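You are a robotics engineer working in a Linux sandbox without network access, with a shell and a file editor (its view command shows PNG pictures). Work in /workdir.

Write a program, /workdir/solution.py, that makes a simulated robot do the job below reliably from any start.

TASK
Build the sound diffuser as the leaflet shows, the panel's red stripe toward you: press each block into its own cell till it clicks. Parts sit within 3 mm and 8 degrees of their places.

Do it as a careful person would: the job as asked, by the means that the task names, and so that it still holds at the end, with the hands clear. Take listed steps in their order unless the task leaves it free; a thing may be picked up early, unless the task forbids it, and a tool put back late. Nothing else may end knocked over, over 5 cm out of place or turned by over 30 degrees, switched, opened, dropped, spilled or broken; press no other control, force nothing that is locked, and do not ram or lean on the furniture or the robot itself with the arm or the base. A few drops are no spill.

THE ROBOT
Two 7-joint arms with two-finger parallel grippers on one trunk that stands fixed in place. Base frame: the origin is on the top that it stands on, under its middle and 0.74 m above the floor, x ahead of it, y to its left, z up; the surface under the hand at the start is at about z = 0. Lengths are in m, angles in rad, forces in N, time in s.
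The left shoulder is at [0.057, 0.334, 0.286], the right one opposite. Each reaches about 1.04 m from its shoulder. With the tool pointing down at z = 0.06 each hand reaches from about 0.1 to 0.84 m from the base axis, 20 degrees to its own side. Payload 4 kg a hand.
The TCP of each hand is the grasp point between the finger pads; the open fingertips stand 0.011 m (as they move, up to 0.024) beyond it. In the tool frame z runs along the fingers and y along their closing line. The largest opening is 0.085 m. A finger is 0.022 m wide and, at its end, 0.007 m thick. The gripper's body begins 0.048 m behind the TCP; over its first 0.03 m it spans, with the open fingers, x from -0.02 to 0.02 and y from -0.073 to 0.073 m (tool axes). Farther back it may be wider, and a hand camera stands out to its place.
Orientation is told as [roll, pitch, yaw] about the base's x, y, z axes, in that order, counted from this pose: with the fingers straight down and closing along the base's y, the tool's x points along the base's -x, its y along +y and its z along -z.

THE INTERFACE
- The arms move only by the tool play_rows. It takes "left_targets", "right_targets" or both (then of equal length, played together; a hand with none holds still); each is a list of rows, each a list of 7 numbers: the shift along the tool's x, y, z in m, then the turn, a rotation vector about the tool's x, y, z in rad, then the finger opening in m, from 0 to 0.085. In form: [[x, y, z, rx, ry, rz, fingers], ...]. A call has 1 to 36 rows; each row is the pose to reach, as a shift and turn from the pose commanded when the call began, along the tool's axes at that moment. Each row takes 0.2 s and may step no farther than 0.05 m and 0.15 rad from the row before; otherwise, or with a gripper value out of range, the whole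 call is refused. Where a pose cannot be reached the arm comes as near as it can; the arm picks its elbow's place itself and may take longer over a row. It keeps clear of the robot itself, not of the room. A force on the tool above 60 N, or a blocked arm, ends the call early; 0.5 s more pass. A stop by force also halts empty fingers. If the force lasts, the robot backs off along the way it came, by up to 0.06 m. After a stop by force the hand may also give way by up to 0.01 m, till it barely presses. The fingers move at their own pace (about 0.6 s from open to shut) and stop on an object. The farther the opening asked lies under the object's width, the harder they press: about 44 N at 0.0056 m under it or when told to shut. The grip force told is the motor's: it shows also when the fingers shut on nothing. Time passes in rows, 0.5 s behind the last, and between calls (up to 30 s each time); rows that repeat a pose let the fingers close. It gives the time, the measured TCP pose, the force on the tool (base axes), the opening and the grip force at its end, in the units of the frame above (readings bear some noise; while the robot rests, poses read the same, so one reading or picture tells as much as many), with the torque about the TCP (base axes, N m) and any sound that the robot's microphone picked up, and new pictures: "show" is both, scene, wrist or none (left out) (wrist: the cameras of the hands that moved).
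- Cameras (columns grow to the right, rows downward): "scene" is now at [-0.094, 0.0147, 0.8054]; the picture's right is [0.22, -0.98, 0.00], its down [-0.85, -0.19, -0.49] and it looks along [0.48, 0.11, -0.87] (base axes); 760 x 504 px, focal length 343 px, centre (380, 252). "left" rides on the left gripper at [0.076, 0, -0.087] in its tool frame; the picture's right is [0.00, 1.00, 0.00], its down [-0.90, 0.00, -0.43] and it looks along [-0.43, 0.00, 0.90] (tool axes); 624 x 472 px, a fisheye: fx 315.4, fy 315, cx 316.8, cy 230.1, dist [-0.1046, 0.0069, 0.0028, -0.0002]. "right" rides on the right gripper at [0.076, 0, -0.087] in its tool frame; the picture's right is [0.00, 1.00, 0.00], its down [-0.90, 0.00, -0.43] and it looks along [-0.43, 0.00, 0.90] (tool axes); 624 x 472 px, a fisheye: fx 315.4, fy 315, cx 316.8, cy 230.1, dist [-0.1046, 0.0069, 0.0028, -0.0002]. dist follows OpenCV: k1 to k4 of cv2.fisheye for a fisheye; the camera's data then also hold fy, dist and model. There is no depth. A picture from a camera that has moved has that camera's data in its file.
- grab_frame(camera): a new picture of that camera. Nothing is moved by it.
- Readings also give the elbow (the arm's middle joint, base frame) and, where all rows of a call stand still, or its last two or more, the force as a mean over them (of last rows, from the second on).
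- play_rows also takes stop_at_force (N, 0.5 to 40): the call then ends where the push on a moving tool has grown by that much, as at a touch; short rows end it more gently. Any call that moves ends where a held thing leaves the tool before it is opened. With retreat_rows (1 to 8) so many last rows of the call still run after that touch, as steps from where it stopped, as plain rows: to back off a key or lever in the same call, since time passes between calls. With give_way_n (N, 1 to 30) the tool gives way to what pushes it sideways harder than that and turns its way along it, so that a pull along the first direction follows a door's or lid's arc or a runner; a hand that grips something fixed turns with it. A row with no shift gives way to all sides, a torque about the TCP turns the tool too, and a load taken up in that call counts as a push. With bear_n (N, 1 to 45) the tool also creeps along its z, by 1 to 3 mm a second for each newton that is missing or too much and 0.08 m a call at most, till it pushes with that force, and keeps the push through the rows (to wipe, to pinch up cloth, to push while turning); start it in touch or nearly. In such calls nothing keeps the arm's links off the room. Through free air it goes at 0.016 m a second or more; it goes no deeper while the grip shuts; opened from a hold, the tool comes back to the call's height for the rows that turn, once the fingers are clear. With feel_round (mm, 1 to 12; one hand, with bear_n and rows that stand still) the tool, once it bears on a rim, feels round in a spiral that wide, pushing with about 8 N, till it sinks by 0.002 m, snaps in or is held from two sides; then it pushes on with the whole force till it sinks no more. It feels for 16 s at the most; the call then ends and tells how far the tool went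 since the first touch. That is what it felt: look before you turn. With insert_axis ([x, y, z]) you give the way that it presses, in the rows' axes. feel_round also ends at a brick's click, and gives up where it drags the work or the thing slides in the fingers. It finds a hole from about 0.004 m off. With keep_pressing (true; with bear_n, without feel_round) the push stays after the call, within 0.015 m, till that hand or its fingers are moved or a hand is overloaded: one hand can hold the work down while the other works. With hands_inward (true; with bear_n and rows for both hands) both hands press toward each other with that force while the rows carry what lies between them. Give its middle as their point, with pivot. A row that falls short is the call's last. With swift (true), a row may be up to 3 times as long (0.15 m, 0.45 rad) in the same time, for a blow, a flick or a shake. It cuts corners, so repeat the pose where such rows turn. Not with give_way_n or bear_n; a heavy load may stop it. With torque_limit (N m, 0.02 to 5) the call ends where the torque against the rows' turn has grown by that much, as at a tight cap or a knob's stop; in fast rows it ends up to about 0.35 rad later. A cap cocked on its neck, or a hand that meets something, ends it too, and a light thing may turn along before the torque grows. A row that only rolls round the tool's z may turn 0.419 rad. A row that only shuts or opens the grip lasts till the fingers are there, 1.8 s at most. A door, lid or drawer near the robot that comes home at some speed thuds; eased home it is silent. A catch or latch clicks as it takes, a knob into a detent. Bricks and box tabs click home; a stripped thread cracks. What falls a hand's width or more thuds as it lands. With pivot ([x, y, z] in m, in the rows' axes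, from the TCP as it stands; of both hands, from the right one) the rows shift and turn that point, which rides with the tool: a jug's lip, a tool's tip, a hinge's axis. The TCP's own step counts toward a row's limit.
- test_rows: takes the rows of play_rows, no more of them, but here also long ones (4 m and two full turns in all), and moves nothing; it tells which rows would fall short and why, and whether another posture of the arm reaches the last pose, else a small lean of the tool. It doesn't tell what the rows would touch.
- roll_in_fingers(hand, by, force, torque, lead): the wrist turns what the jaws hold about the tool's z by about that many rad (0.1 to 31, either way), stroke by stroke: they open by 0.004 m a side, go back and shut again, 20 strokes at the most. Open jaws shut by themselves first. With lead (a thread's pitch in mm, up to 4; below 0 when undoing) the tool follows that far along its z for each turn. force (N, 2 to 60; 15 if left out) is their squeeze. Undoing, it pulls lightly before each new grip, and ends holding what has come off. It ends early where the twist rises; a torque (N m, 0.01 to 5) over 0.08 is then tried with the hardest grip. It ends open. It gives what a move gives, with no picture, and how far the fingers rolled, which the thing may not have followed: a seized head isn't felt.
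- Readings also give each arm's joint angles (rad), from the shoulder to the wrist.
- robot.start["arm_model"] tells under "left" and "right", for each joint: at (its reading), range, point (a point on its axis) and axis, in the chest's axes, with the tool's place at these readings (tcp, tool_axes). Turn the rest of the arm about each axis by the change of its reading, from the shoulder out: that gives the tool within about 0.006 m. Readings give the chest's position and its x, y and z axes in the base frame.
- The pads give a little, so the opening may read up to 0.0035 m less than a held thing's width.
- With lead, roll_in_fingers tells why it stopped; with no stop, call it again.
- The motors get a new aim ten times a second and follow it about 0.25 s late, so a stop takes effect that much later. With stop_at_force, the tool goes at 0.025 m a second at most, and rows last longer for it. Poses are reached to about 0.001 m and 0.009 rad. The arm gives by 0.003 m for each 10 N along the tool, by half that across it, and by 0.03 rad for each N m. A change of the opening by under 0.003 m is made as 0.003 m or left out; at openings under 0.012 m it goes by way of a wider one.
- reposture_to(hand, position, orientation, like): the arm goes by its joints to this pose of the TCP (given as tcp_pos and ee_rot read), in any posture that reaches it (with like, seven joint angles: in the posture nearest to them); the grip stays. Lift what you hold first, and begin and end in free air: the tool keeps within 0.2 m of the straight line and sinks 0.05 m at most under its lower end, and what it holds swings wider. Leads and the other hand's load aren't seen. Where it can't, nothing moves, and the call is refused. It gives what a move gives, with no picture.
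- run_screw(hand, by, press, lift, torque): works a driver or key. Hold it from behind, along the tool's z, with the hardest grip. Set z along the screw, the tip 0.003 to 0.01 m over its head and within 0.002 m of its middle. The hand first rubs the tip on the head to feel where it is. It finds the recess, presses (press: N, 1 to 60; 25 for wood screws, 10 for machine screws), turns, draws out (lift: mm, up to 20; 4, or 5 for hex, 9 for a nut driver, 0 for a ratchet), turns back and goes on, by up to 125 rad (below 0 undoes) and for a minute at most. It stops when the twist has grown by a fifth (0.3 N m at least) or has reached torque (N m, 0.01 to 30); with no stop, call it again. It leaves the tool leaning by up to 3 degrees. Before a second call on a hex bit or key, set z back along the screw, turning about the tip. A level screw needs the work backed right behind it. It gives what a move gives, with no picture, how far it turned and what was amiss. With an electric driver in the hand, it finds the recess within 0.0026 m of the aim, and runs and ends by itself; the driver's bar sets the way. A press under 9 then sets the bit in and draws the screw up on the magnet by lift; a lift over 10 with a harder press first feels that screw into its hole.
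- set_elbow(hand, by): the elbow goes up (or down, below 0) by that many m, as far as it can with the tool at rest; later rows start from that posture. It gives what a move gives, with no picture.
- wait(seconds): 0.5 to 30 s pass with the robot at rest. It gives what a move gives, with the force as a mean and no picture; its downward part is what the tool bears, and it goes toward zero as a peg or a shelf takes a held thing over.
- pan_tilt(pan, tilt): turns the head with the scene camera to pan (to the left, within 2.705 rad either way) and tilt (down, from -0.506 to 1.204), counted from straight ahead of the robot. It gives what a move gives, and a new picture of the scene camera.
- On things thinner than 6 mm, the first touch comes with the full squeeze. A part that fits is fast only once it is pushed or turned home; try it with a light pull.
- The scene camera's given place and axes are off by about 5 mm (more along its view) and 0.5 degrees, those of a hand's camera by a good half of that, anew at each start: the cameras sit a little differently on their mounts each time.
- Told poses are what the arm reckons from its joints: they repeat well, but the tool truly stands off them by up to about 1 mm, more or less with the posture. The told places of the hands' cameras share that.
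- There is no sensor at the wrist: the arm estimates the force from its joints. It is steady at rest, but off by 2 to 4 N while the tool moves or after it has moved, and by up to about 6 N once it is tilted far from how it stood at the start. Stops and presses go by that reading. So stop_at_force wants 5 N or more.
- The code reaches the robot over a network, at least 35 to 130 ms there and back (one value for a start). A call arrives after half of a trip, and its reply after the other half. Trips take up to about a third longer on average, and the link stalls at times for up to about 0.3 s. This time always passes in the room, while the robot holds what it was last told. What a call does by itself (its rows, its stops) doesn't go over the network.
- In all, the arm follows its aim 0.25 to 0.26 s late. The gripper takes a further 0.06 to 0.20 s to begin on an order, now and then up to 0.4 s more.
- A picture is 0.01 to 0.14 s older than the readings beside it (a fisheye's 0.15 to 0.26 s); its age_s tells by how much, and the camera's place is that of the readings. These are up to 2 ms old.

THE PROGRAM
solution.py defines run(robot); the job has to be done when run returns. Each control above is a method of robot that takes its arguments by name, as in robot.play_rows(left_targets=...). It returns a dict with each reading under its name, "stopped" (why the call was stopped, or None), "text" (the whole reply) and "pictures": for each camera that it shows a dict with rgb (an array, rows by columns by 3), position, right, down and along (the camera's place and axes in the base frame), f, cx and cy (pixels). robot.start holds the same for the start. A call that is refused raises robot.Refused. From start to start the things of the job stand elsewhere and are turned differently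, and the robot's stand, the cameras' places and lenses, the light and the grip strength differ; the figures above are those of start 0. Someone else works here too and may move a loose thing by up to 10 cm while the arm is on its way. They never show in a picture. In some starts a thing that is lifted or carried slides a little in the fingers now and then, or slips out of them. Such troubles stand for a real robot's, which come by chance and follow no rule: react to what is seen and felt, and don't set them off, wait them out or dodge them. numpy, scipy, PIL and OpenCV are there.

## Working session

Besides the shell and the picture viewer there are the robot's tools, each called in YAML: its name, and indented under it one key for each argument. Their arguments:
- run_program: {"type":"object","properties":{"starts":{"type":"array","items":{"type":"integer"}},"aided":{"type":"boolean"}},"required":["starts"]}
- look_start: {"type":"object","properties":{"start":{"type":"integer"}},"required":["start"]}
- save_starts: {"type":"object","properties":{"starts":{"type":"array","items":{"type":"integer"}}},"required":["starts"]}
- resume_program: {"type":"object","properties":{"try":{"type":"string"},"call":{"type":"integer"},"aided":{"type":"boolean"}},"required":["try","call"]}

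Start 0 reads:
t: 0.0
left_tcp_pos: [0.4091, 0.209, 0.2944]
left_ee_rot: [0.002, 0.0, 0.002]
left_ft_force: [0.0, 0.0, 0.0]
left_wrist_torque: [0.0, 0.0, 0.0]
left_gripper_width: 0.0851
left_grip_force: 0.0
left_joint angles: [-0.607, 0.524, -1.435, 1.686, 0.527, 1.403, 2.238]
left_elbow: [0.2223, 0.4561, 0.653]
right_tcp_pos: [0.4212, -0.1859, 0.3321]
right_ee_rot: [0.0, -0.002, -0.002]
right_ft_force: [0.0, 0.0, 0.0]
right_wrist_torque: [0.0, 0.0, 0.0]
right_gripper_width: 0.0851
right_grip_force: 0.1
right_joint angles: [-0.262, 0.286, -0.846, 1.543, 0.216, 1.408, 2.539]
right_elbow: [0.168, -0.3668, 0.6911]
chest position: [0.0001, -0.0, 0.2859]
chest axes: [[1.0, 0.0004, 0.0], [-0.0004, 1.0, 0.0], [0.0, 0.0, 1.0]]
head pan, tilt: [0.22, 1.059]
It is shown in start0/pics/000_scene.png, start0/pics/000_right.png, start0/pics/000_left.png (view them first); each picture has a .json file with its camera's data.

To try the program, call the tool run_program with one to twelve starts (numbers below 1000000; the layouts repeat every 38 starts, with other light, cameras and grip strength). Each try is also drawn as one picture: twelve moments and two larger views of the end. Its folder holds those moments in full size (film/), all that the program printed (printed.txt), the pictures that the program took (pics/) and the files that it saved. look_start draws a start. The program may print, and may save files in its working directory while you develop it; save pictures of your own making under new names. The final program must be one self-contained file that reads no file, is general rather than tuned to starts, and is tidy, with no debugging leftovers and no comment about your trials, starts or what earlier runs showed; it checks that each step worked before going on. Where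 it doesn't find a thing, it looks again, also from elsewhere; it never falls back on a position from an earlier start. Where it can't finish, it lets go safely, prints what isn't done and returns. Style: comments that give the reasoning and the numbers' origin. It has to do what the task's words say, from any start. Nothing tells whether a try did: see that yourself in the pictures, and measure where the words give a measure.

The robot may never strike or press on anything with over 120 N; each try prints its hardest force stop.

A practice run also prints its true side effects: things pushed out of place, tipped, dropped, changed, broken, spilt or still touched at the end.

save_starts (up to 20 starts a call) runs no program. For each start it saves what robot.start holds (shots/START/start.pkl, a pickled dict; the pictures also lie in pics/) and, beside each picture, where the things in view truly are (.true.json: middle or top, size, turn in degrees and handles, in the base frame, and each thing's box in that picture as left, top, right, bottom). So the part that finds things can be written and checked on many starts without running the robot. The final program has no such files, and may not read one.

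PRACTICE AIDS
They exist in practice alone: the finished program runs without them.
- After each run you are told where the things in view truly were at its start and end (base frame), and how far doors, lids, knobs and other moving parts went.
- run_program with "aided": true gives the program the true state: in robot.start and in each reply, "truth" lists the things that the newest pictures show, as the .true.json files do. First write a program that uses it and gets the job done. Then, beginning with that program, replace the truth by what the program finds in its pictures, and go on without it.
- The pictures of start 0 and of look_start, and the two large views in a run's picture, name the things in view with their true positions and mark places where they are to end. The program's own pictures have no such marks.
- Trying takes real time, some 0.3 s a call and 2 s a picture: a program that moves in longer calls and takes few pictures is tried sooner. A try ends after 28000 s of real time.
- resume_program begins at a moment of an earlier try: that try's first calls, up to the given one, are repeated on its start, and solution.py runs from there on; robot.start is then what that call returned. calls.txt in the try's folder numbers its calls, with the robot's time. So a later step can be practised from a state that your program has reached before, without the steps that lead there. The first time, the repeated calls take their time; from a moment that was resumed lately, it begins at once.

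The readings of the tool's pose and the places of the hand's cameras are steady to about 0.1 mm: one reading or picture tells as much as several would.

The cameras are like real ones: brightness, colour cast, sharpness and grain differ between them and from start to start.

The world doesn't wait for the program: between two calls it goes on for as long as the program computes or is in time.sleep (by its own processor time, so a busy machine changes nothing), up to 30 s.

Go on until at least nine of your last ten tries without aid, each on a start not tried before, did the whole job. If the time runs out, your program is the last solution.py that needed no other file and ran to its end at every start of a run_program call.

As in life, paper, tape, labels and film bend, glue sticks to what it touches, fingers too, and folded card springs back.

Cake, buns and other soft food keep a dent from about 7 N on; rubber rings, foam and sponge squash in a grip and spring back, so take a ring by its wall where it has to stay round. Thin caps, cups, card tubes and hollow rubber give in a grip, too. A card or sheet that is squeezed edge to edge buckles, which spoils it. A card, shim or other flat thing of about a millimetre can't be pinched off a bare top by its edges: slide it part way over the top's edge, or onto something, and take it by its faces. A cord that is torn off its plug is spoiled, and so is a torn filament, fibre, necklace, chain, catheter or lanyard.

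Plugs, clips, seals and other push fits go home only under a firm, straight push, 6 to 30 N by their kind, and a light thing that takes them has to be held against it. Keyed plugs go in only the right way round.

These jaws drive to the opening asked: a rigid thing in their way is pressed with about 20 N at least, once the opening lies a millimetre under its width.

```bash
cd /workdir; ls -laR . | head -50; cat start0/pics/*.json; nproc; free -g; python3 -c "import cv2, scipy, numpy; print(cv2.__version__, scipy.__version__, numpy.__version__)"; pip list 2>/dev/null
```

```text
.:
total 16
drwxr-xr-x  4 agent agent 4096 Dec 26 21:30 .
drwxr-xr-x 22 root  root  4096 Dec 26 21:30 ..
drwxr-xr-x  2 agent agent 4096 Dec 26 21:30 pics
drwxr-xr-x  3 agent agent 4096 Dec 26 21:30 start0

./pics:
total 8
drwxr-xr-x 2 agent agent 4096 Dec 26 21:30 .
drwxr-xr-x 4 agent agent 4096 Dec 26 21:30 ..

./start0:
total 12
drwxr-xr-x 3 agent agent 4096 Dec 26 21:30 .
drwxr-xr-x 4 agent agent 4096 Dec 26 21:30 ..
drwxr-xr-x 2 agent agent 4096 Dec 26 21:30 pics

./start0/pics:
total 1452
drwxr-xr-x 2 agent agent   4096 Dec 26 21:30 .
drwxr-xr-x 3 agent agent   4096 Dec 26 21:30 ..
-rw-r--r-- 1 agent agent    272 Jan  1  1970 000_left.json
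-rw-r--r-- 1 agent agent 420719 Jan  1  1970 000_left.png
-rw-r--r-- 1 agent agent    274 Jan  1  1970 000_right.json
-rw-r--r-- 1 agent agent 414172 Jan  1  1970 000_right.png
-rw-r--r-- 1 agent agent    196 Jan  1  1970 000_scene.json
-rw-r--r-- 1 agent agent 624185 Jan  1  1970 000_scene.png
{"position": [0.3328, 0.2097, 0.3816], "right": [0.0001, 1.0, 0.0015], "down": [0.9031, -0.0008, 0.4294], "along": [0.4294, 0.0013, -0.9031], "f": 315.4, "cx": 316.8, "cy": 230.1, "fy": 315.0, "dist": [-0.1046, 0.0069, 0.0028, -0.0002], "model": "fisheye", "age_s": 0.189}{"position": [0.3437, -0.1841, 0.4188], "right": [0.0037, 1.0, 0.0008], "down": [0.9024, -0.0037, 0.4308], "along": [0.4308, -0.0009, -0.9024], "f": 315.4, "cx": 316.8, "cy": 230.1, "fy": 315.0, "dist": [-0.1046, 0.0069, 0.0028, -0.0002], "model": "fisheye", "age_s": 0.217}{"position": [-0.094, 0.0147, 0.8054], "right": [0.2187, -0.9758, 0.0], "down": [-0.851, -0.1907, -0.4893], "along": [0.4774, 0.107, -0.8721], "f": 343.1, "cx": 380.0, "cy": 252.0, "age_s": 0.101}2
               total        used        free      shared  buff/cache   available
Mem:               3           0           3           0           0           3
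Swap:              0           0           0
4.12.0 1.16.1 2.3.5
```

View /workdir/start0/pics/000_scene.png

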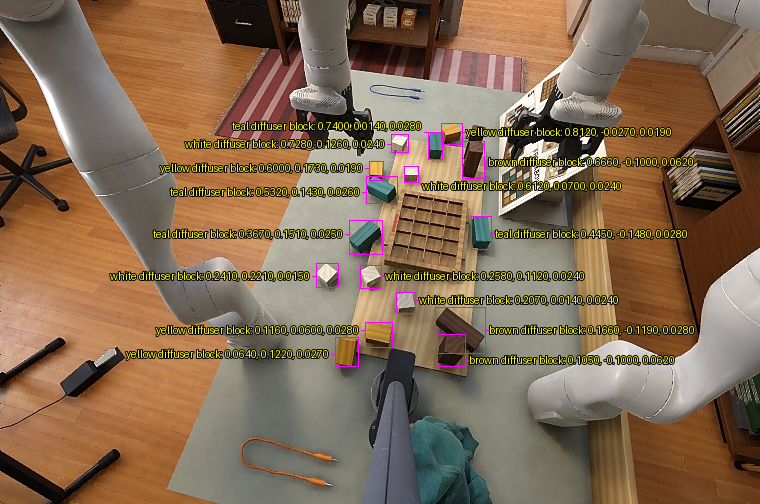

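View /workdir/start0/pics/000_right.png

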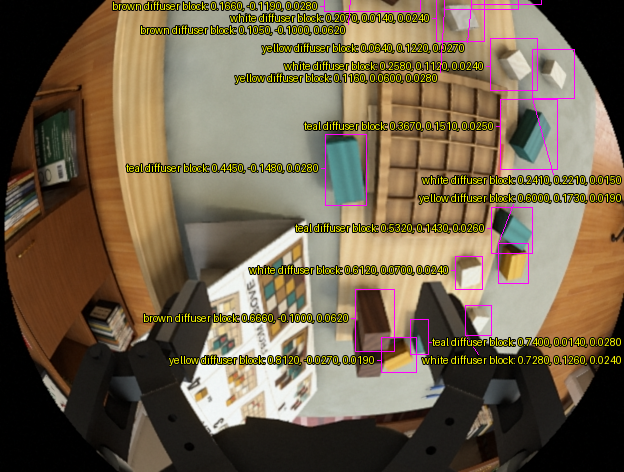

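View /workdir/start0/pics/000_left.png

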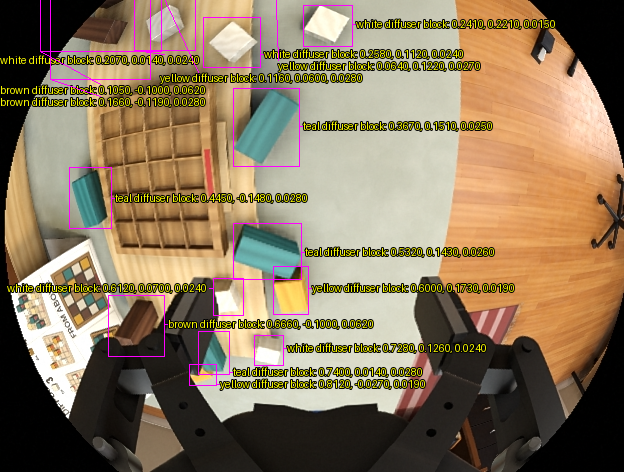

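save_starts:
  starts: [0,1,2,3,4,5,6,7,8,9,10,11,12,13,14,15,16,17,18,19]

```text
shots/0: start.pkl, pics/000_scene.true.json, pics/000_right.true.json, pics/000_left.true.json
shots/1: start.pkl, pics/000_scene.true.json, pics/000_right.true.json, pics/000_left.true.json
shots/2: start.pkl, pics/000_scene.true.json, pics/000_right.true.json, pics/000_left.true.json
shots/3: start.pkl, pics/000_scene.true.json, pics/000_right.true.json, pics/000_left.true.json
shots/4: start.pkl, pics/000_scene.true.json, pics/000_right.true.json, pics/000_left.true.json
shots/5: start.pkl, pics/000_scene.true.json, pics/000_right.true.json, pics/000_left.true.json
shots/6: start.pkl, pics/000_scene.true.json, pics/000_right.true.json, pics/000_left.true.json
shots/7: start.pkl, pics/000_scene.true.json, pics/000_right.true.json, pics/000_left.true.json
shots/8: start.pkl, pics/000_scene.true.json, pics/000_right.true.json, pics/000_left.true.json
shots/9: start.pkl, pics/000_scene.true.json, pics/000_right.true.json, pics/000_left.true.json
shots/10: start.pkl, pics/000_scene.true.json, pics/000_right.true.json, pics/000_left.true.json
shots/11: start.pkl, pics/000_scene.true.json, pics/000_right.true.json, pics/000_left.true.json
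shots/12: start.pkl, pics/000_scene.true.json, pics/000_right.true.json, pics/000_left.true.json
shots/13: start.pkl, pics/000_scene.true.json, pics/000_right.true.json, pics/000_left.true.json
shots/14: start.pkl, pics/000_scene.true.json, pics/000_right.true.json, pics/000_left.true.json
shots/15: start.pkl, pics/000_scene.true.json, pics/000_right.true.json, pics/000_left.true.json
shots/16: start.pkl, pics/000_scene.true.json, pics/000_right.true.json, pics/000_left.true.json
shots/17: start.pkl, pics/000_scene.true.json, pics/000_right.true.json, pics/000_left.true.json
shots/18: start.pkl, pics/000_scene.true.json, pics/000_right.true.json, pics/000_left.true.json
shots/19: start.pkl, pics/000_scene.true.json, pics/000_right.true.json, pics/000_left.true.json
```

look_start:
  start: 1

```text
t: 0.0
left_tcp_pos: [0.381, 0.258, 0.3319]
left_ee_rot: [0.0, -0.002, 0.001]
left_ft_force: [0.0, 0.0, 0.0]
left_wrist_torque: [0.0, 0.0, 0.0]
left_gripper_width: 0.0851
left_grip_force: 0.0
left_joint angles: [-0.89, 0.538, -1.716, 1.702, 0.534, 1.531, 2.269]
left_elbow: [0.1821, 0.5019, 0.6499]
right_tcp_pos: [0.4431, -0.1211, 0.3151]
right_ee_rot: [0.0, 0.002, 0.0]
right_ft_force: [0.0, 0.0, 0.0]
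right_wrist_torque: [0.0, 0.0, 0.0]
right_gripper_width: 0.0851
right_grip_force: 0.1
right_joint angles: [0.037, 0.387, -0.681, 1.44, 0.243, 1.401, 2.419]
right_elbow: [0.2157, -0.331, 0.677]
chest position: [-0.0001, 0.0001, 0.2857]
chest axes: [[1.0, 0.0004, 0.0], [-0.0004, 1.0, 0.0], [0.0, 0.0, 1.0]]
head pan, tilt: [-0.405, 1.126]
pictures: runs/002_start1/pics/000_scene.png, runs/002_start1/pics/000_right.png, runs/002_start1/pics/000_left.png
```

save_starts:
  starts: [20,21,22,23,24,25,26,27,28,29,30,31,32,33,34,35,36,37]

```text
shots/20: start.pkl, pics/000_scene.true.json, pics/000_right.true.json, pics/000_left.true.json
shots/21: start.pkl, pics/000_scene.true.json, pics/000_right.true.json, pics/000_left.true.json
shots/22: start.pkl, pics/000_scene.true.json, pics/000_right.true.json, pics/000_left.true.json
shots/23: start.pkl, pics/000_scene.true.json, pics/000_right.true.json, pics/000_left.true.json
shots/24: start.pkl, pics/000_scene.true.json, pics/000_right.true.json, pics/000_left.true.json
shots/25: start.pkl, pics/000_scene.true.json, pics/000_right.true.json, pics/000_left.true.json
shots/26: start.pkl, pics/000_scene.true.json, pics/000_right.true.json, pics/000_left.true.json
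shots/27: start.pkl, pics/000_scene.true.json, pics/000_right.true.json, pics/000_left.true.json
shots/28: start.pkl, pics/000_scene.true.json, pics/000_right.true.json, pics/000_left.true.json
shots/29: start.pkl, pics/000_scene.true.json, pics/000_right.true.json, pics/000_left.true.json
shots/30: start.pkl, pics/000_scene.true.json, pics/000_right.true.json, pics/000_left.true.json
shots/31: start.pkl, pics/000_scene.true.json, pics/000_right.true.json, pics/000_left.true.json
shots/32: start.pkl, pics/000_scene.true.json, pics/000_right.true.json, pics/000_left.true.json
shots/33: start.pkl, pics/000_scene.true.json, pics/000_right.true.json, pics/000_left.true.json
shots/34: start.pkl, pics/000_scene.true.json, pics/000_right.true.json, pics/000_left.true.json
shots/35: start.pkl, pics/000_scene.true.json, pics/000_right.true.json, pics/000_left.true.json
shots/36: start.pkl, pics/000_scene.true.json, pics/000_right.true.json, pics/000_left.true.json
shots/37: start.pkl, pics/000_scene.true.json, pics/000_right.true.json, pics/000_left.true.json
```

```bash
cd /workdir; ls -R shots/0; cat shots/0/pics/000_scene.true.json; python3 -c "
import pickle
d=pickle.load(open('shots/0/start.pkl','rb'))
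for k,v in d.items():
    if k=='pictures':
        for c,p in v.items(): print(c,{a:(b if a!='rgb' else b.shape) for a,b in p.items()})
    else: print(k,repr(v))
"
```

```text
shots/0:
pics
start.pkl

shots/0/pics:
000_left.json
000_left.png
000_left.true.json
000_right.json
000_right.png
000_right.true.json
000_scene.json
000_scene.png
000_scene.true.json
{"time_s": 0.0, "things": [{"name": "white diffuser block", "centre": [0.258, 0.112, 0.024], "size": [0.038, 0.038, 0.03], "yaw": -48.0, "tilt": 0, "foot_top_z": [0.009, 0.039], "box": [360, 265, 381, 288]}, {"name": "white diffuser block", "centre": [0.207, 0.014, 0.024], "size": [0.038, 0.038, 0.03], "yaw": 20.0, "tilt": 0, "foot_top_z": [0.009, 0.039], "box": [396, 292, 415, 313]}, {"name": "white diffuser block", "centre": [0.241, 0.221, 0.015], "size": [0.038, 0.038, 0.03], "yaw": -117.0, "tilt": 0, "foot_top_z": [0.0, 0.03], "box": [316, 263, 338, 287]}, {"name": "white diffuser block", "centre": [0.612, 0.07, 0.024], "size": [0.038, 0.038, 0.03], "yaw": -168.0, "tilt": 0, "foot_top_z": [0.009, 0.039], "box": [404, 166, 418, 182]}, {"name": "white diffuser block", "centre": [0.728, 0.126, 0.024], "size": [0.038, 0.038, 0.03], "yaw": -16.0, "tilt": 0, "foot_top_z": [0.009, 0.039], "box": [391, 134, 408, 152]}, {"name": "yellow diffuser block", "centre": [0.812, -0.027, 0.019], "size": [0.038, 0.038, 0.055], "yaw": 123.0, "tilt": 90, "foot_top_z": [0.0, 0.038], "box": [441, 123, 462, 144]}, {"name": "yellow diffuser block", "centre": [0.064, 0.122, 0.027], "size": [0.038, 0.038, 0.055], "yaw": -180.0, "tilt": 69, "foot_top_z": [-0.001, 0.055], "box": [335, 337, 358, 366]}, {"name": "yellow diffuser block", "centre": [0.116, 0.06, 0.028], "size": [0.038, 0.038, 0.055], "yaw": 86.0, "tilt": 90, "foot_top_z": [0.009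, 0.047], "box": [365, 322, 392, 347]}, {"name": "yellow diffuser block", "centre": [0.6, 0.173, 0.019], "size": [0.038, 0.038, 0.055], "yaw": -171.0, "tilt": 90, "foot_top_z": [0.0, 0.038], "box": [369, 161, 383, 180]}, {"name": "teal diffuser block", "centre": [0.367, 0.151, 0.025], "size": [0.038, 0.038, 0.08], "yaw": 90.0, "tilt": 85, "foot_top_z": [0.0, 0.05], "box": [349, 220, 382, 254]}, {"name": "teal diffuser block", "centre": [0.74, 0.014, 0.028], "size": [0.038, 0.038, 0.08], "yaw": -2.0, "tilt": 90, "foot_top_z": [0.009, 0.047], "box": [428, 132, 442, 159]}, {"name": "teal diffuser block", "centre": [0.532, 0.143, 0.026], "size": [0.038, 0.038, 0.08], "yaw": 90.0, "tilt": 81, "foot_top_z": [0.0, 0.052], "box": [366, 176, 397, 203]}, {"name": "teal diffuser block", "centre": [0.445, -0.148, 0.028], "size": [0.038, 0.038, 0.08], "yaw": -86.0, "tilt": 90, "foot_top_z": [0.009, 0.047], "box": [471, 216, 491, 249]}, {"name": "brown diffuser block", "centre": [0.105, -0.1, 0.062], "size": [0.038, 0.038, 0.105], "yaw": -180.0, "tilt": 0, "foot_top_z": [0.009, 0.114], "box": [437, 334, 465, 366]}, {"name": "brown diffuser block", "centre": [0.166, -0.119, 0.028], "size": [0.038, 0.038, 0.105], "yaw": -102.0, "tilt": 90, "foot_top_z": [0.009, 0.047], "box": [435, 307, 485, 353]}, {"name": "brown diffuser block", "centre": [0.666, -0.1, 0.062], "size": [0.038, 0.038, 0.105], "yaw": -179.0, "tilt": 0, "foot_top_z": [0.009, 0.114], "box": [462, 141, 484, 178]}]}stopped None
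text 't: 0.0\nleft_tcp_pos: [0.4091, 0.209, 0.2944]\nleft_ee_rot: [0.002, 0.0, 0.002]\nleft_ft_force: [0.0, 0.0, 0.0]\nleft_wrist_torque: [0.0, 0.0, 0.0]\nleft_gripper_width: 0.0851\nleft_grip_force: 0.0\nleft_joint angles: [-0.607, 0.524, -1.435, 1.686, 0.527, 1.403, 2.238]\nleft_elbow: [0.2223, 0.4561, 0.653]\nright_tcp_pos: [0.4212, -0.1859, 0.3321]\nright_ee_rot: [0.0, -0.002, -0.002]\nright_ft_force: [0.0, 0.0, 0.0]\nright_wrist_torque: [0.0, 0.0, 0.0]\nright_gripper_width: 0.0851\nright_grip_force: 0.1\nright_joint angles: [-0.262, 0.286, -0.846, 1.543, 0.216, 1.408, 2.539]\nright_elbow: [0.168, -0.3668, 0.6911]\nchest position: [0.0001, -0.0, 0.2859]\nchest axes: [[1.0, 0.0004, 0.0], [-0.0004, 1.0, 0.0], [0.0, 0.0, 1.0]]\nhead pan, tilt: [0.22, 1.059]'
t 0.0
left_tcp_pos [0.4091, 0.209, 0.2944]
left_ee_rot [0.002, 0.0, 0.002]
left_ft_force [0.0, 0.0, 0.0]
left_wrist_torque [0.0, 0.0, 0.0]
left_gripper_width 0.0851
left_grip_force 0.0
left_joint angles [-0.607, 0.524, -1.435, 1.686, 0.527, 1.403, 2.238]
left_elbow [0.2223, 0.4561, 0.653]
right_tcp_pos [0.4212, -0.1859, 0.3321]
right_ee_rot [0.0, -0.002, -0.002]
right_ft_force [0.0, 0.0, 0.0]
right_wrist_torque [0.0, 0.0, 0.0]
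right_gripper_width 0.0851
right_grip_force 0.1
right_joint angles [-0.262, 0.286, -0.846, 1.543, 0.216, 1.408, 2.539]
right_elbow [0.168, -0.3668, 0.6911]
chest position [0.0001, -0.0, 0.2859]
chest axes [[1.0, 0.0004, 0.0], [-0.0004, 1.0, 0.0], [0.0, 0.0, 1.0]]
head pan, tilt [0.22, 1.059]
scene {'position': array([-0.094 ,  0.0147,  0.8054]), 'right': array([ 0.2187, -0.9758,  0.    ]), 'down': array([-0.851 , -0.1907, -0.4893]), 'along': array([ 0.4774,  0.107 , -0.8721]), 'f': 343.1, 'cx': 380.0, 'cy': 252.0, 'age_s': 0.101, 'rgb': (504, 760, 3)}
right {'position': array([ 0.3437, -0.1841,  0.4188]), 'right': array([3.7e-03, 1.0e+00, 8.0e-04]), 'down': array([ 0.9024, -0.0037,  0.4308]), 'along': array([ 4.308e-01, -9.000e-04, -9.024e-01]), 'f': 315.4, 'cx': 316.8, 'cy': 230.1, 'fy': 315.0, 'dist': array([-0.1046,  0.0069,  0.0028, -0.0002]), 'model': 'fisheye', 'age_s': 0.217, 'rgb': (472, 624, 3)}
left {'position': array([0.3328, 0.2097, 0.3816]), 'right': array([1.0e-04, 1.0e+00, 1.5e-03]), 'down': array([ 9.031e-01, -8.000e-04,  4.294e-01]), 'along': array([ 0.4294,  0.0013, -0.9031]), 'f': 315.4, 'cx': 316.8, 'cy': 230.1, 'fy': 315.0, 'dist': array([-0.1046,  0.0069,  0.0028, -0.0002]), 'model': 'fisheye', 'age_s': 0.189, 'rgb': (472, 624, 3)}
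arm_model {'left': {'at': [-0.60703, 0.5236, -1.43414, 1.68634, 0.52639, 1.40377, 2.23751], 'range': [[-3.05433, 3.05433], [-2.19911, 2.19911], [-3.05433, 3.05433], [0.03491, 2.53073], [-3.05433, 3.05433], [-2.04204, 2.04204], [-3.05433, 3.05433]], 'point': [[0.06, 0.33, -0.1283], [0.0569, 0.3344, 0.0], [0.1397, 0.3996, 0.1822], [0.2221, 0.4558, 0.3676], [0.3453, 0.2906, 0.3358], [0.4098, 0.2085, 0.3181], [0.4095, 0.2085, 0.1506]], 'axis': [[0.0, 0.0, -1.0], [-0.5704, 0.8214, 0.0], [0.4106, 0.2852, 0.8661], [0.627, 0.6014, -0.4953], [0.6103, -0.7743, -0.1676], [0.7854, 0.619, 0.0], [-0.0009, 0.0011, -1.0]], 'slides': [False, False, False, False, False, False, False], 'tcp': [0.4094, 0.2087, 0.0086], 'tool_axes': [[-1.0, -0.0008, 0.0009], [-0.0008, 1.0, 0.0011], [-0.0009, 0.0011, -1.0]]}, 'right': {'at': [-0.26197, 0.28623, -0.84736, 1.54374, 0.21625, 1.40831, 2.5391], 'range': [[-3.05433, 3.05433], [-2.19911, 2.19911], [-3.05433, 3.05433], [0.03491, 2.53073], [-3.05433, 3.05433], [-2.04204, 2.04204], [-3.05433, 3.05433]], 'point': [[0.06, -0.33, -0.1283], [0.0586, -0.3352, 0.0], [0.1143, -0.3567, 0.2019], [0.1683, -0.3668, 0.405], [0.3348, -0.2454, 0.3729], [0.421, -0.1862, 0.3558], [0.421, -0.186, 0.1884]], 'axis': [[0.0, 0.0, 1.0], [0.2589, 0.9659, 0.0], [-0.2727, 0.0731, -0.9593], [-0.5231, 0.8256, 0.2116], [-0.8146, -0.5573, 0.1608], [-0.5647, 0.8253, -0.0002], [-0.0009, -0.0003, 1.0]], 'slides': [False, False, False, False, False, False, False], 'tcp': [0.4212, -0.186, 0.0463], 'tool_axes': [[-1.0, 0.0024, -0.0009], [0.0024, 1.0, 0.0003], [0.0009, 0.0003, -1.0]]}}
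```

View /workdir/runs/002_start1/pics/000_scene.png

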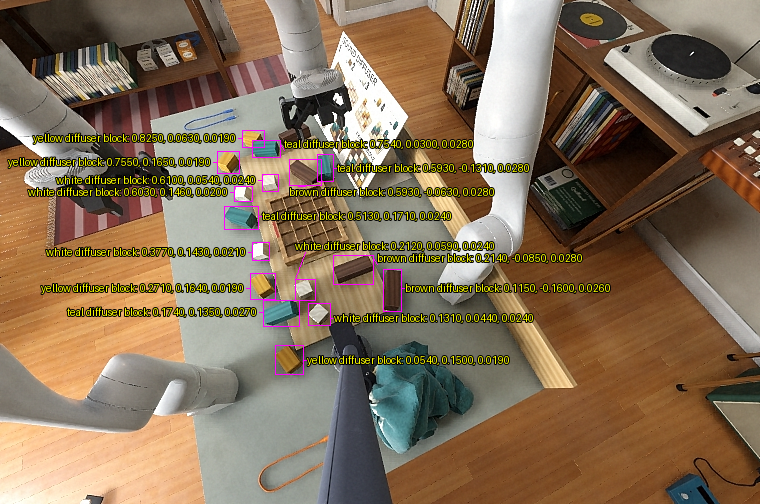

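```bash
cd /workdir; mkdir -p dev; cat > dev/sheet.py <<'E'
import pickle, numpy as np, cv2
for b in range(0,38,6):
    ims=[]
    for s in range(b,min(b+6,38)):
        d=pickle.load(open(f'shots/{s}/start.pkl','rb'))
        im=d['pictures']['scene']['rgb'][:,:,::-1].copy()
        cv2.putText(im,str(s),(10,30),0,1,(0,255,255),2)
        ims.append(im)
    while len(ims)<6: ims.append(np.zeros_like(ims[0]))
    cv2.imwrite(f'dev/sheet{b}.jpg',np.vstack([np.hstack(ims[i:i+2]) for i in (0,2,4)]))
E
python3 dev/sheet.py
python3 - <<'E'
import json,collections
for s in range(38):
    T={}
    for c in ('scene','left','right'):
        for t in json.load(open(f'/workdir/shots/{s}/pics/000_{c}.true.json'))['things']:
            T[(t['name'],tuple(t.get('centre',t.get('top'))))]=t
    print(s,dict(collections.Counter(t['name'].split()[0]+str(t['size'][2])+'/'+str(t['size'][0]) for t in T.values())), 'standing',sum(t['tilt']<20 for t in T.values()), 'tilted',[t['tilt'] for t in T.values() if t['tilt'] not in (0,90,180)])
E
```

```text
0 {'white0.03/0.038': 5, 'yellow0.055/0.038': 4, 'teal0.08/0.038': 4, 'brown0.105/0.038': 3} standing 7 tilted [69, 85, 81]
1 {'white0.03/0.038': 5, 'yellow0.055/0.038': 4, 'teal0.08/0.038': 4, 'brown0.105/0.038': 3} standing 5 tilted [17, 15, 102, 85, 95]
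2 {'white0.03/0.038': 5, 'yellow0.055/0.038': 4, 'teal0.08/0.038': 4, 'brown0.105/0.038': 3} standing 8 tilted [88]
3 {'white0.03/0.038': 5, 'yellow0.055/0.038': 4, 'teal0.08/0.038': 4, 'brown0.105/0.038': 3} standing 7 tilted []
4 {'white0.03/0.038': 5, 'yellow0.055/0.038': 4, 'teal0.08/0.038': 4, 'brown0.105/0.038': 3} standing 6 tilted [20, 14, 82, 95]
5 {'white0.03/0.038': 5, 'yellow0.055/0.038': 4, 'teal0.08/0.038': 4, 'brown0.105/0.038': 3} standing 4 tilted [20, 15, 19, 20, 95, 95, 91]
6 {'white0.03/0.038': 5, 'yellow0.055/0.038': 4, 'teal0.08/0.038': 4, 'brown0.105/0.038': 3} standing 4 tilted [23, 97]
7 {'white0.03/0.038': 5, 'yellow0.055/0.038': 4, 'teal0.08/0.038': 4, 'brown0.105/0.038': 3} standing 6 tilted [18, 18, 82]
8 {'white0.03/0.038': 5, 'yellow0.055/0.038': 4, 'teal0.08/0.038': 4, 'brown0.105/0.038': 3} standing 5 tilted [17, 97, 96]
9 {'white0.03/0.038': 5, 'yellow0.055/0.038': 4, 'teal0.08/0.038': 4, 'brown0.105/0.038': 3} standing 7 tilted [18, 12, 98, 83]
10 {'white0.03/0.038': 5, 'yellow0.055/0.038': 4, 'teal0.08/0.038': 4, 'brown0.105/0.038': 3} standing 6 tilted [12, 101, 83]
11 {'white0.03/0.038': 5, 'yellow0.055/0.038': 4, 'teal0.08/0.038': 4, 'brown0.105/0.038': 3} standing 7 tilted [17, 17, 83, 85]
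12 {'white0.03/0.038': 5, 'yellow0.055/0.038': 4, 'teal0.08/0.038': 4, 'brown0.105/0.038': 3} standing 4 tilted [24, 20, 83]
13 {'white0.03/0.038': 5, 'yellow0.055/0.038': 4, 'teal0.08/0.038': 4, 'brown0.105/0.038': 3} standing 7 tilted [16]
14 {'white0.03/0.038': 5, 'yellow0.055/0.038': 4, 'teal0.08/0.038': 4, 'brown0.105/0.038': 3} standing 5 tilted [95]
15 {'white0.03/0.038': 5, 'yellow0.055/0.038': 4, 'teal0.08/0.038': 4, 'brown0.105/0.038': 3} standing 6 tilted [100, 95, 95]
16 {'white0.03/0.038': 5, 'yellow0.055/0.038': 4, 'teal0.08/0.038': 4, 'brown0.105/0.038': 3} standing 8 tilted [17, 15, 17, 95]
17 {'white0.03/0.038': 5, 'yellow0.055/0.038': 4, 'teal0.08/0.038': 4, 'brown0.105/0.038': 3} standing 7 tilted [16, 78]
18 {'white0.03/0.038': 5, 'yellow0.055/0.038': 4, 'teal0.08/0.038': 4, 'brown0.105/0.038': 3} standing 5 tilted [12, 77, 82, 97, 95]
19 {'white0.03/0.038': 5, 'yellow0.055/0.038': 4, 'teal0.08/0.038': 4, 'brown0.105/0.038': 3} standing 5 tilted [97, 97, 92]
20 {'white0.03/0.038': 5, 'yellow0.055/0.038': 4, 'teal0.08/0.038': 4, 'brown0.105/0.038': 3} standing 6 tilted [96, 83]
21 {'white0.03/0.038': 5, 'yellow0.055/0.038': 4, 'teal0.08/0.038': 4, 'brown0.105/0.038': 3} standing 7 tilted [101]
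22 {'white0.03/0.038': 5, 'yellow0.055/0.038': 4, 'teal0.08/0.038': 4, 'brown0.105/0.038': 3} standing 6 tilted [88, 91, 97, 85]
23 {'white0.03/0.038': 5, 'yellow0.055/0.038': 4, 'teal0.08/0.038': 4, 'brown0.105/0.038': 3} standing 6 tilted [101, 85]
24 {'white0.03/0.038': 5, 'yellow0.055/0.038': 4, 'teal0.08/0.038': 4, 'brown0.105/0.038': 3} standing 6 tilted [13, 22, 83]
25 {'white0.03/0.038': 5, 'yellow0.055/0.038': 4, 'teal0.08/0.038': 4, 'brown0.105/0.038': 3} standing 5 tilted [97, 104, 100, 99, 98]
26 {'white0.03/0.038': 5, 'yellow0.055/0.038': 4, 'teal0.08/0.038': 4, 'brown0.105/0.038': 3} standing 7 tilted [85, 85]
27 {'white0.03/0.038': 5, 'yellow0.055/0.038': 4, 'teal0.08/0.038': 4, 'brown0.105/0.038': 3} standing 5 tilted [81, 87]
28 {'white0.03/0.038': 5, 'yellow0.055/0.038': 4, 'teal0.08/0.038': 4, 'brown0.105/0.038': 3} standing 4 tilted [12, 21, 84]
29 {'white0.03/0.038': 5, 'yellow0.055/0.038': 4, 'teal0.08/0.038': 4, 'brown0.105/0.038': 3} standing 6 tilted [17, 100, 101, 95, 86]
30 {'white0.03/0.038': 5, 'yellow0.055/0.038': 4, 'teal0.08/0.038': 4, 'brown0.105/0.038': 3} standing 5 tilted [17, 97, 91, 96]
31 {'white0.03/0.038': 5, 'yellow0.055/0.038': 4, 'teal0.08/0.038': 4, 'brown0.105/0.038': 3} standing 5 tilted [104, 82, 97, 85, 83]
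32 {'white0.03/0.038': 5, 'yellow0.055/0.038': 4, 'teal0.08/0.038': 4, 'brown0.105/0.038': 3} standing 6 tilted []
33 {'white0.03/0.038': 5, 'yellow0.055/0.038': 4, 'teal0.08/0.038': 4, 'brown0.105/0.038': 3} standing 6 tilted [98, 83]
34 {'white0.03/0.038': 5, 'yellow0.055/0.038': 4, 'teal0.08/0.038': 4, 'brown0.105/0.038': 3} standing 4 tilted [18, 20, 97, 83]
35 {'white0.03/0.038': 5, 'yellow0.055/0.038': 4, 'teal0.08/0.038': 4, 'brown0.105/0.038': 3} standing 8 tilted [99, 101]
36 {'white0.03/0.038': 5, 'yellow0.055/0.038': 4, 'teal0.08/0.038': 4, 'brown0.105/0.038': 3} standing 5 tilted [22, 80, 95, 93]
37 {'white0.03/0.038': 5, 'yellow0.055/0.038': 4, 'teal0.08/0.038': 4, 'brown0.105/0.038': 3} standing 7 tilted [19, 19, 18, 99]
```

View /workdir/dev/sheet0.jpg

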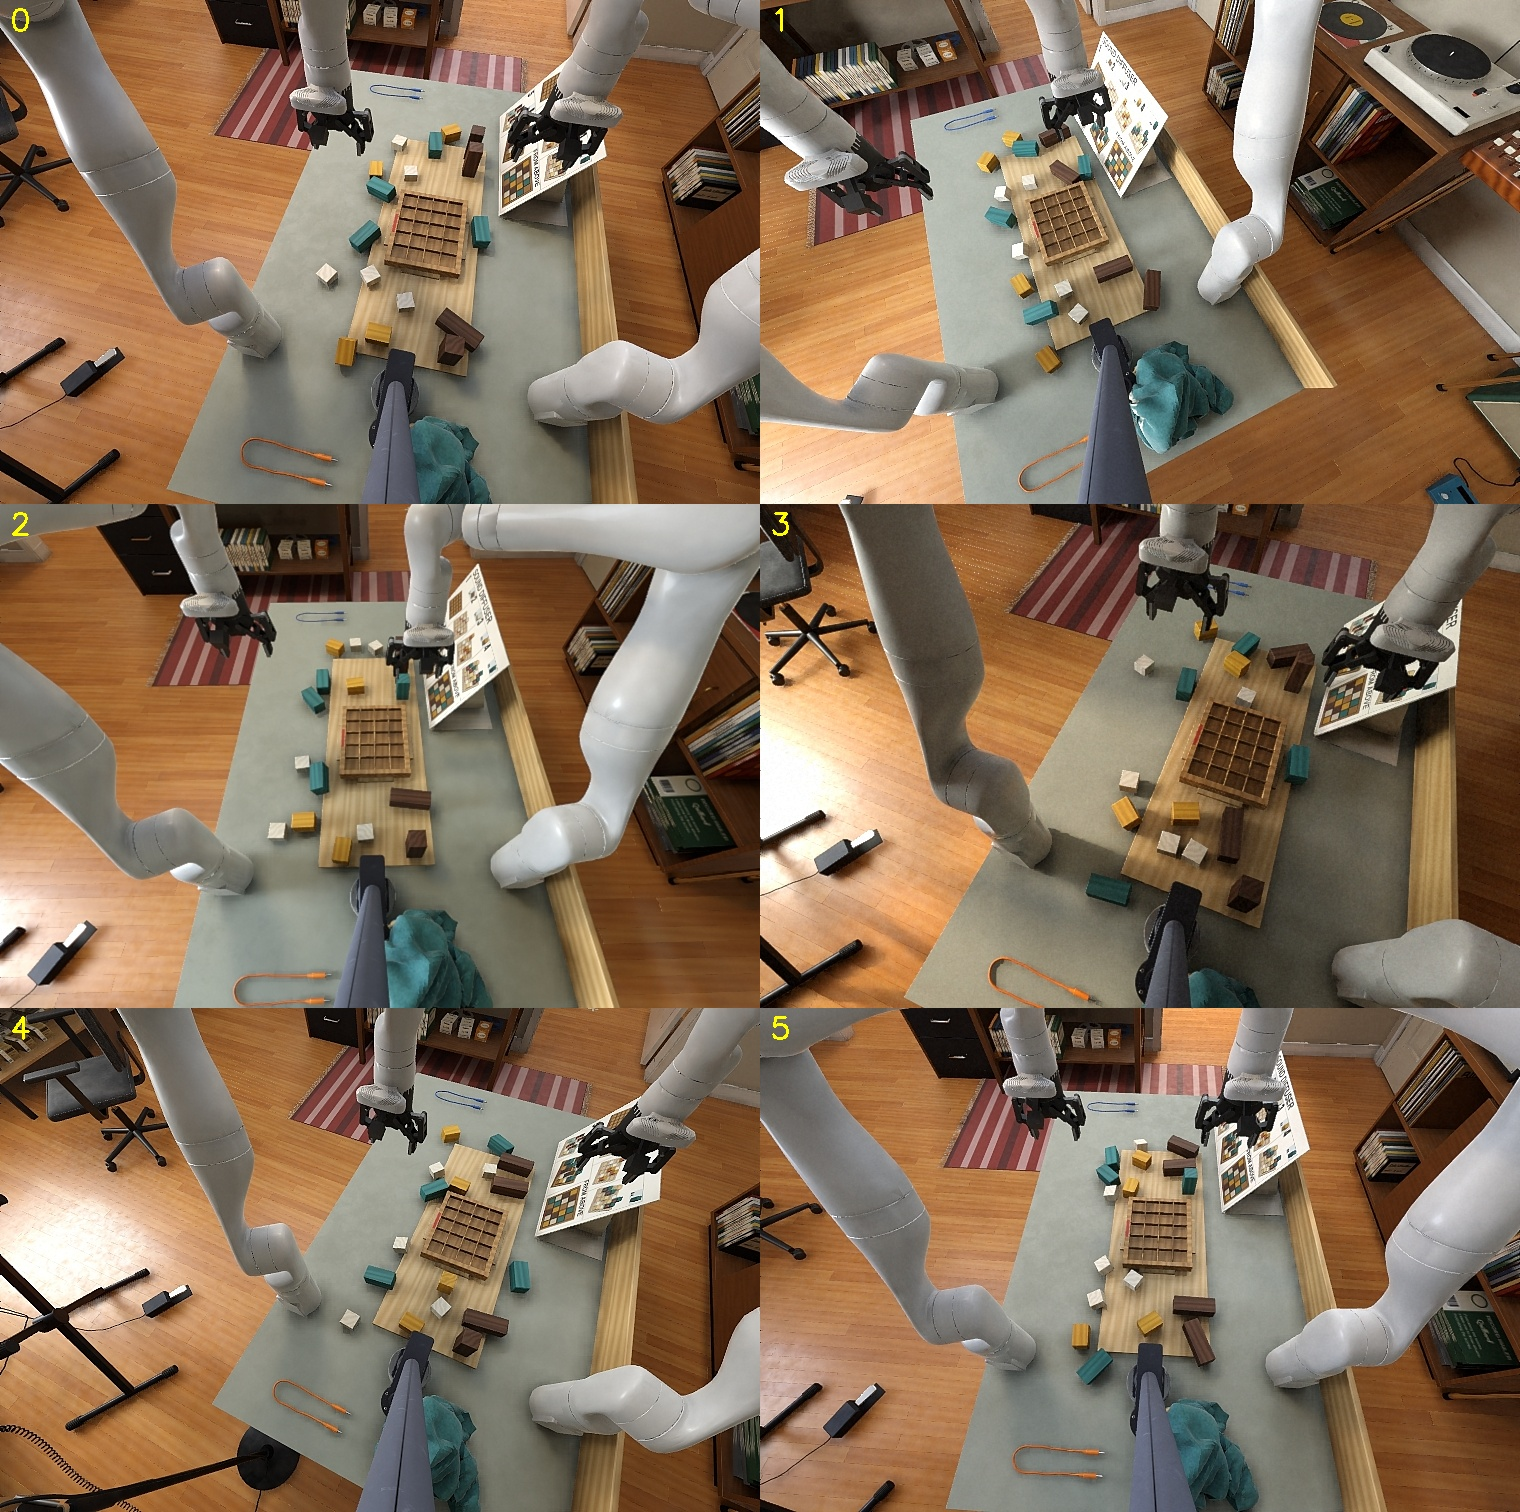

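```bash
cd /workdir; cat > dev/common.py <<'E'
import pickle, json, numpy as np, cv2
def load(s): return pickle.load(open(f'/workdir/shots/{s}/start.pkl','rb'))
def truth(s):
    T={}
    for c in ('scene','left','right'):
        for t in json.load(open(f'/workdir/shots/{s}/pics/000_{c}.true.json'))['things']:
            T[(t['name'],tuple(t.get('centre',t.get('top'))))]=t
    return list(T.values())
def project(p,X):
    X=np.asarray(X,float); d=X-np.asarray(p['position'])
    x=d@np.asarray(p['right']);y=d@np.asarray(p['down']);z=d@np.asarray(p['along'])
    if p.get('model')=='fisheye':
        r=np.hypot(x,y)+1e-12; th=np.arctan2(r,z); k=p['dist']; t2=th*th
        td=th*(1+t2*(k[0]+t2*(k[1]+t2*(k[2]+t2*k[3]))))
        return np.stack([p['cx']+p['f']*td*x/r,p['cy']+p['fy']*td*y/r],-1)
    return np.stack([p['cx']+p['f']*x/z,p['cy']+p['f']*y/z],-1)
def ortho(p,x0,x1,y0,y1,z,res):
    xs=np.arange(x1,x0,-res);ys=np.arange(y1,y0,-res)
    G=np.stack(list(np.meshgrid(xs,ys,indexing='ij'))+[np.full((len(xs),len(ys)),z)],-1)
    uv=project(p,G).astype(np.float32)
    return cv2.remap(p['rgb'],uv[...,0],uv[...,1],cv2.INTER_CUBIC)
E
cat > dev/sheet2.py <<'E'
from common import *
for b in (0,19):
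    ims=[]
    for s in range(b,b+19):
        d=load(s)
        im=ortho(d['pictures']['scene'],-0.05,0.95,-0.4,0.35,0.03,0.002)[:,:,::-1].copy()
        cv2.putText(im,str(s),(10,30),0,1,(0,255,255),2)
        ims.append(im)
    ims.append(np.zeros_like(ims[0]))
    cv2.imwrite(f'/workdir/dev/o{b}.jpg',np.vstack([np.hstack(ims[i:i+5]) for i in (0,5,10,15)]))
E
cd dev; python3 sheet2.py; python3 - <<'E'
from common import *
A=np.array([t['centre'] for s in range(38) for t in truth(s)])
print(A.min(0),A.max(0))
for s in range(38):
    d=load(s); p=d['pictures']; print(s,d['left_tcp_pos'],d['right_tcp_pos'],d['left_ee_rot'],d['chest position'],p['scene']['position'],p['scene']['f'],p['left']['f'],d['arm_model']['left']['point'][0])
print([k for k in d])
E
```

```text
[ 0.031 -0.199  0.015] [0.865 0.279 0.062]
0 [0.4091, 0.209, 0.2944] [0.4212, -0.1859, 0.3321] [0.002, 0.0, 0.002] [0.0001, -0.0, 0.2859] [-0.094   0.0147  0.8054] 343.1 315.4 [0.06, 0.33, -0.1283]
1 [0.381, 0.258, 0.3319] [0.4431, -0.1211, 0.3151] [0.0, -0.002, 0.001] [-0.0001, 0.0001, 0.2857] [-0.1022 -0.0248  0.8012] 294.3 315.4 [0.06, 0.33, -0.1283]
2 [0.4728, 0.2676, 0.3077] [0.4459, -0.1105, 0.262] [0.0, 0.0, 0.0] [0.0, -0.0, 0.2859] [-0.0905 -0.0015  0.8075] 320.0 315.4 [0.06, 0.33, -0.1283]
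3 [0.4321, 0.1566, 0.3371] [0.432, -0.1581, 0.2957] [0.0, 0.0, 0.004] [0.0001, 0.0, 0.2858] [-0.0963  0.0247  0.8062] 390.6 315.4 [0.06, 0.33, -0.1283]
4 [0.4029, 0.2224, 0.2921] [0.4963, -0.2205, 0.2996] [0.0, 0.0, 0.0] [-0.0001, 0.0001, 0.2858] [-0.1022  0.0261  0.8016] 307.8 315.4 [0.06, 0.33, -0.1283]
5 [0.4872, 0.2406, 0.3059] [0.4392, -0.1365, 0.3476] [0.0, 0.0, 0.0] [-0.0001, -0.0002, 0.2859] [-0.0938  0.0042  0.8042] 316.2 315.4 [0.06, 0.33, -0.1283]
6 [0.4263, 0.1736, 0.3252] [0.4211, -0.1841, 0.3269] [0.0, 0.0, 0.002] [0.0001, 0.0001, 0.2857] [-0.0905  0.001   0.8075] 332.0 315.4 [0.06, 0.33, -0.1283]
7 [0.4234, 0.1797, 0.3589] [0.4377, -0.1397, 0.3458] [0.0, 0.0, 0.001] [0.0003, 0.0, 0.2858] [-0.0915  0.0071  0.8068] 354.5 315.4 [0.06, 0.33, -0.1283]
8 [0.4199, 0.1871, 0.3488] [0.4248, -0.1759, 0.3142] [0.0, 0.002, 0.0] [0.0, 0.0, 0.2857] [-9.250e-02  4.000e-04  8.054e-01] 373.6 315.4 [0.06, 0.33, -0.1283]
9 [0.4618, 0.2869, 0.3372] [0.4281, -0.169, 0.3184] [0.0, -0.002, 0.0] [0.0001, 0.0001, 0.2858] [-0.0912 -0.0011  0.8067] 365.0 315.4 [0.06, 0.33, -0.1283]
10 [0.4369, 0.1439, 0.3535] [0.4295, -0.1646, 0.3409] [0.0, 0.0, 0.002] [0.0001, -0.0002, 0.2858] [-0.0925 -0.0086  0.8059] 332.6 315.4 [0.06, 0.33, -0.1283]
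11 [0.49, 0.2353, 0.2733] [0.4343, -0.153, 0.2822] [0.0, 0.0, 0.002] [-0.0001, -0.0001, 0.2857] [-0.0948  0.019   0.8058] 393.6 315.4 [0.06, 0.33, -0.1283]
12 [0.4219, 0.1824, 0.3297] [0.4327, -0.1548, 0.3212] [0.0, 0.0, 0.0] [0.0, -0.0001, 0.2859] [-0.0911 -0.0046  0.8069] 366.9 315.4 [0.06, 0.33, -0.1283]
13 [0.4735, 0.268, 0.3045] [0.4982, -0.2176, 0.2654] [0.0, 0.0, 0.002] [0.0001, 0.0, 0.2856] [-0.1043  0.0201  0.7982] 306.5 315.4 [0.06, 0.33, -0.1283]
14 [0.4792, 0.2563, 0.2697] [0.4386, -0.1398, 0.3025] [0.0, 0.0, 0.002] [-0.0001, -0.0001, 0.2857] [-0.1015  0.0216  0.8008] 353.1 315.4 [0.06, 0.33, -0.1283]
15 [0.4596, 0.2901, 0.2573] [0.438, -0.1396, 0.3201] [0.002, -0.001, -0.005] [0.0, 0.0001, 0.2859] [-0.0936 -0.0209  0.8075] 309.7 315.4 [0.06, 0.33, -0.1283]
16 [0.4092, 0.2101, 0.2722] [0.4843, -0.2466, 0.2788] [0.0, 0.0, 0.0] [0.0001, 0.0001, 0.2859] [-0.0936 -0.016   0.8061] 300.2 315.4 [0.06, 0.33, -0.1283]
17 [0.4474, 0.3086, 0.3023] [0.3671, -0.0837, 0.337] [0.0, 0.0, 0.001] [0.0001, 0.0, 0.286] [-0.0917  0.0097  0.8068] 333.8 315.4 [0.06, 0.33, -0.1283]
18 [0.4296, 0.3336, 0.3006] [0.4396, -0.1358, 0.2815] [-0.007, 0.002, 0.005] [0.0002, 0.0001, 0.2859] [-0.095   0.0073  0.8035] 379.9 315.4 [0.06, 0.33, -0.1283]
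19 [0.454, 0.3642, 0.2809] [0.4448, -0.1182, 0.3123] [0.0, -0.002, 0.002] [0.0001, -0.0001, 0.2857] [-0.0928 -0.0058  0.8053] 330.4 315.4 [0.06, 0.33, -0.1283]
20 [0.4246, 0.1778, 0.3268] [0.422, -0.1834, 0.3342] [0.0, 0.0, 0.002] [0.0, 0.0, 0.2857] [-0.0896 -0.0035  0.8084] 309.6 315.4 [0.06, 0.33, -0.1283]
21 [0.4142, 0.1995, 0.3136] [0.4341, -0.151, 0.3272] [0.0, 0.0, 0.0] [0.0001, -0.0001, 0.2859] [-0.099   0.0322  0.8068] 314.2 315.4 [0.06, 0.33, -0.1283]
22 [0.4018, 0.2246, 0.3566] [0.4335, -0.1539, 0.2694] [0.0, 0.0, 0.004] [0.0, -0.0002, 0.2857] [-0.1012 -0.0196  0.8005] 286.6 315.4 [0.06, 0.33, -0.1283]
23 [0.4133, 0.2018, 0.3345] [0.4995, -0.2151, 0.3041] [-0.001, 0.0, 0.0] [0.0001, -0.0001, 0.2857] [-0.0945  0.0104  0.8042] 355.1 315.4 [0.06, 0.33, -0.1283]
24 [0.4736, 0.2659, 0.2548] [0.4452, -0.1159, 0.3052] [0.0, 0.001, 0.0] [-0.0, 0.0003, 0.2858] [-0.091   0.0038  0.807 ] 381.2 315.4 [0.06, 0.33, -0.1283]
25 [0.4223, 0.181, 0.3442] [0.4453, -0.1141, 0.2861] [0.0, 0.001, -0.002] [0.0001, -0.0001, 0.2858] [-0.1063  0.0233  0.7977] 300.5 315.4 [0.06, 0.33, -0.1283]
26 [0.4125, 0.2039, 0.3611] [0.5027, -0.2044, 0.2816] [0.0, 0.0, 0.002] [-0.0002, -0.0002, 0.2858] [-0.0901  0.0209  0.8074] 297.7 315.4 [0.06, 0.33, -0.1283]
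27 [0.4349, 0.1476, 0.2555] [0.4244, -0.1766, 0.3308] [0.0, 0.002, 0.0] [0.0, 0.0, 0.2858] [-0.0907 -0.0009  0.8072] 379.5 315.4 [0.06, 0.33, -0.1283]
28 [0.5056, 0.3722, 0.3024] [0.4398, -0.1345, 0.2976] [0.002, -0.004, -0.002] [0.0001, -0.0001, 0.286] [-0.097   0.0202  0.8041] 388.3 315.4 [0.06, 0.33, -0.1283]
29 [0.4239, 0.1782, 0.3059] [0.4365, -0.1442, 0.2843] [0.0, 0.0, 0.0] [0.0002, -0.0001, 0.2858] [-0.0909 -0.0073  0.8074] 389.9 315.4 [0.06, 0.33, -0.1283]
30 [0.4814, 0.2525, 0.2545] [0.4304, -0.164, 0.3275] [-0.004, 0.0, 0.0] [-0.0, -0.0001, 0.2856] [-0.0905 -0.0017  0.8074] 297.7 315.4 [0.06, 0.33, -0.1283]
31 [0.4719, 0.2698, 0.2549] [0.3652, -0.0886, 0.3401] [0.002, -0.002, 0.0] [0.0002, 0.0, 0.2859] [-0.0932 -0.0156  0.8064] 388.9 315.4 [0.06, 0.33, -0.1283]
32 [0.4601, 0.2889, 0.3006] [0.3686, -0.0752, 0.3395] [0.0, 0.0, 0.0] [-0.0, 0.0, 0.2858] [-0.0936  0.0019  0.8044] 372.2 315.4 [0.06, 0.33, -0.1283]
33 [0.422, 0.1829, 0.3278] [0.48, -0.2543, 0.2939] [0.0, 0.0, 0.001] [0.0001, -0.0001, 0.2858] [-0.0919 -0.0045  0.8061] 301.6 315.4 [0.06, 0.33, -0.1283]
34 [0.4275, 0.1686, 0.2723] [0.4435, -0.1211, 0.2517] [0.0, 0.0, 0.002] [0.0001, 0.0001, 0.2858] [-0.0928  0.0057  0.8054] 283.4 315.4 [0.06, 0.33, -0.1283]
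35 [0.4202, 0.1864, 0.357] [0.5046, -0.2021, 0.2804] [0.0, 0.0, 0.0] [-0.0, 0.0001, 0.2858] [-0.0936  0.0209  0.8074] 340.4 315.4 [0.06, 0.33, -0.1283]
36 [0.4398, 0.1344, 0.2519] [0.4976, -0.2189, 0.3041] [0.0, 0.0, 0.002] [0.0002, 0.0, 0.2858] [-0.0914 -0.0033  0.8065] 389.3 315.4 [0.06, 0.33, -0.1283]
37 [0.4241, 0.178, 0.3607] [0.5264, -0.2571, 0.2623] [0.002, 0.002, 0.0] [-0.0, 0.0001, 0.2857] [-0.0947  0.0147  0.8048] 313.5 315.4 [0.06, 0.33, -0.1283]
['stopped', 'text', 't', 'left_tcp_pos', 'left_ee_rot', 'left_ft_force', 'left_wrist_torque', 'left_gripper_width', 'left_grip_force', 'left_joint angles', 'left_elbow', 'right_tcp_pos', 'right_ee_rot', 'right_ft_force', 'right_wrist_torque', 'right_gripper_width', 'right_grip_force', 'right_joint angles', 'right_elbow', 'chest position', 'chest axes', 'head pan, tilt', 'pictures', 'arm_model']
```

View /workdir/dev/o0.jpg

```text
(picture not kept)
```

View /workdir/dev/o19.jpg

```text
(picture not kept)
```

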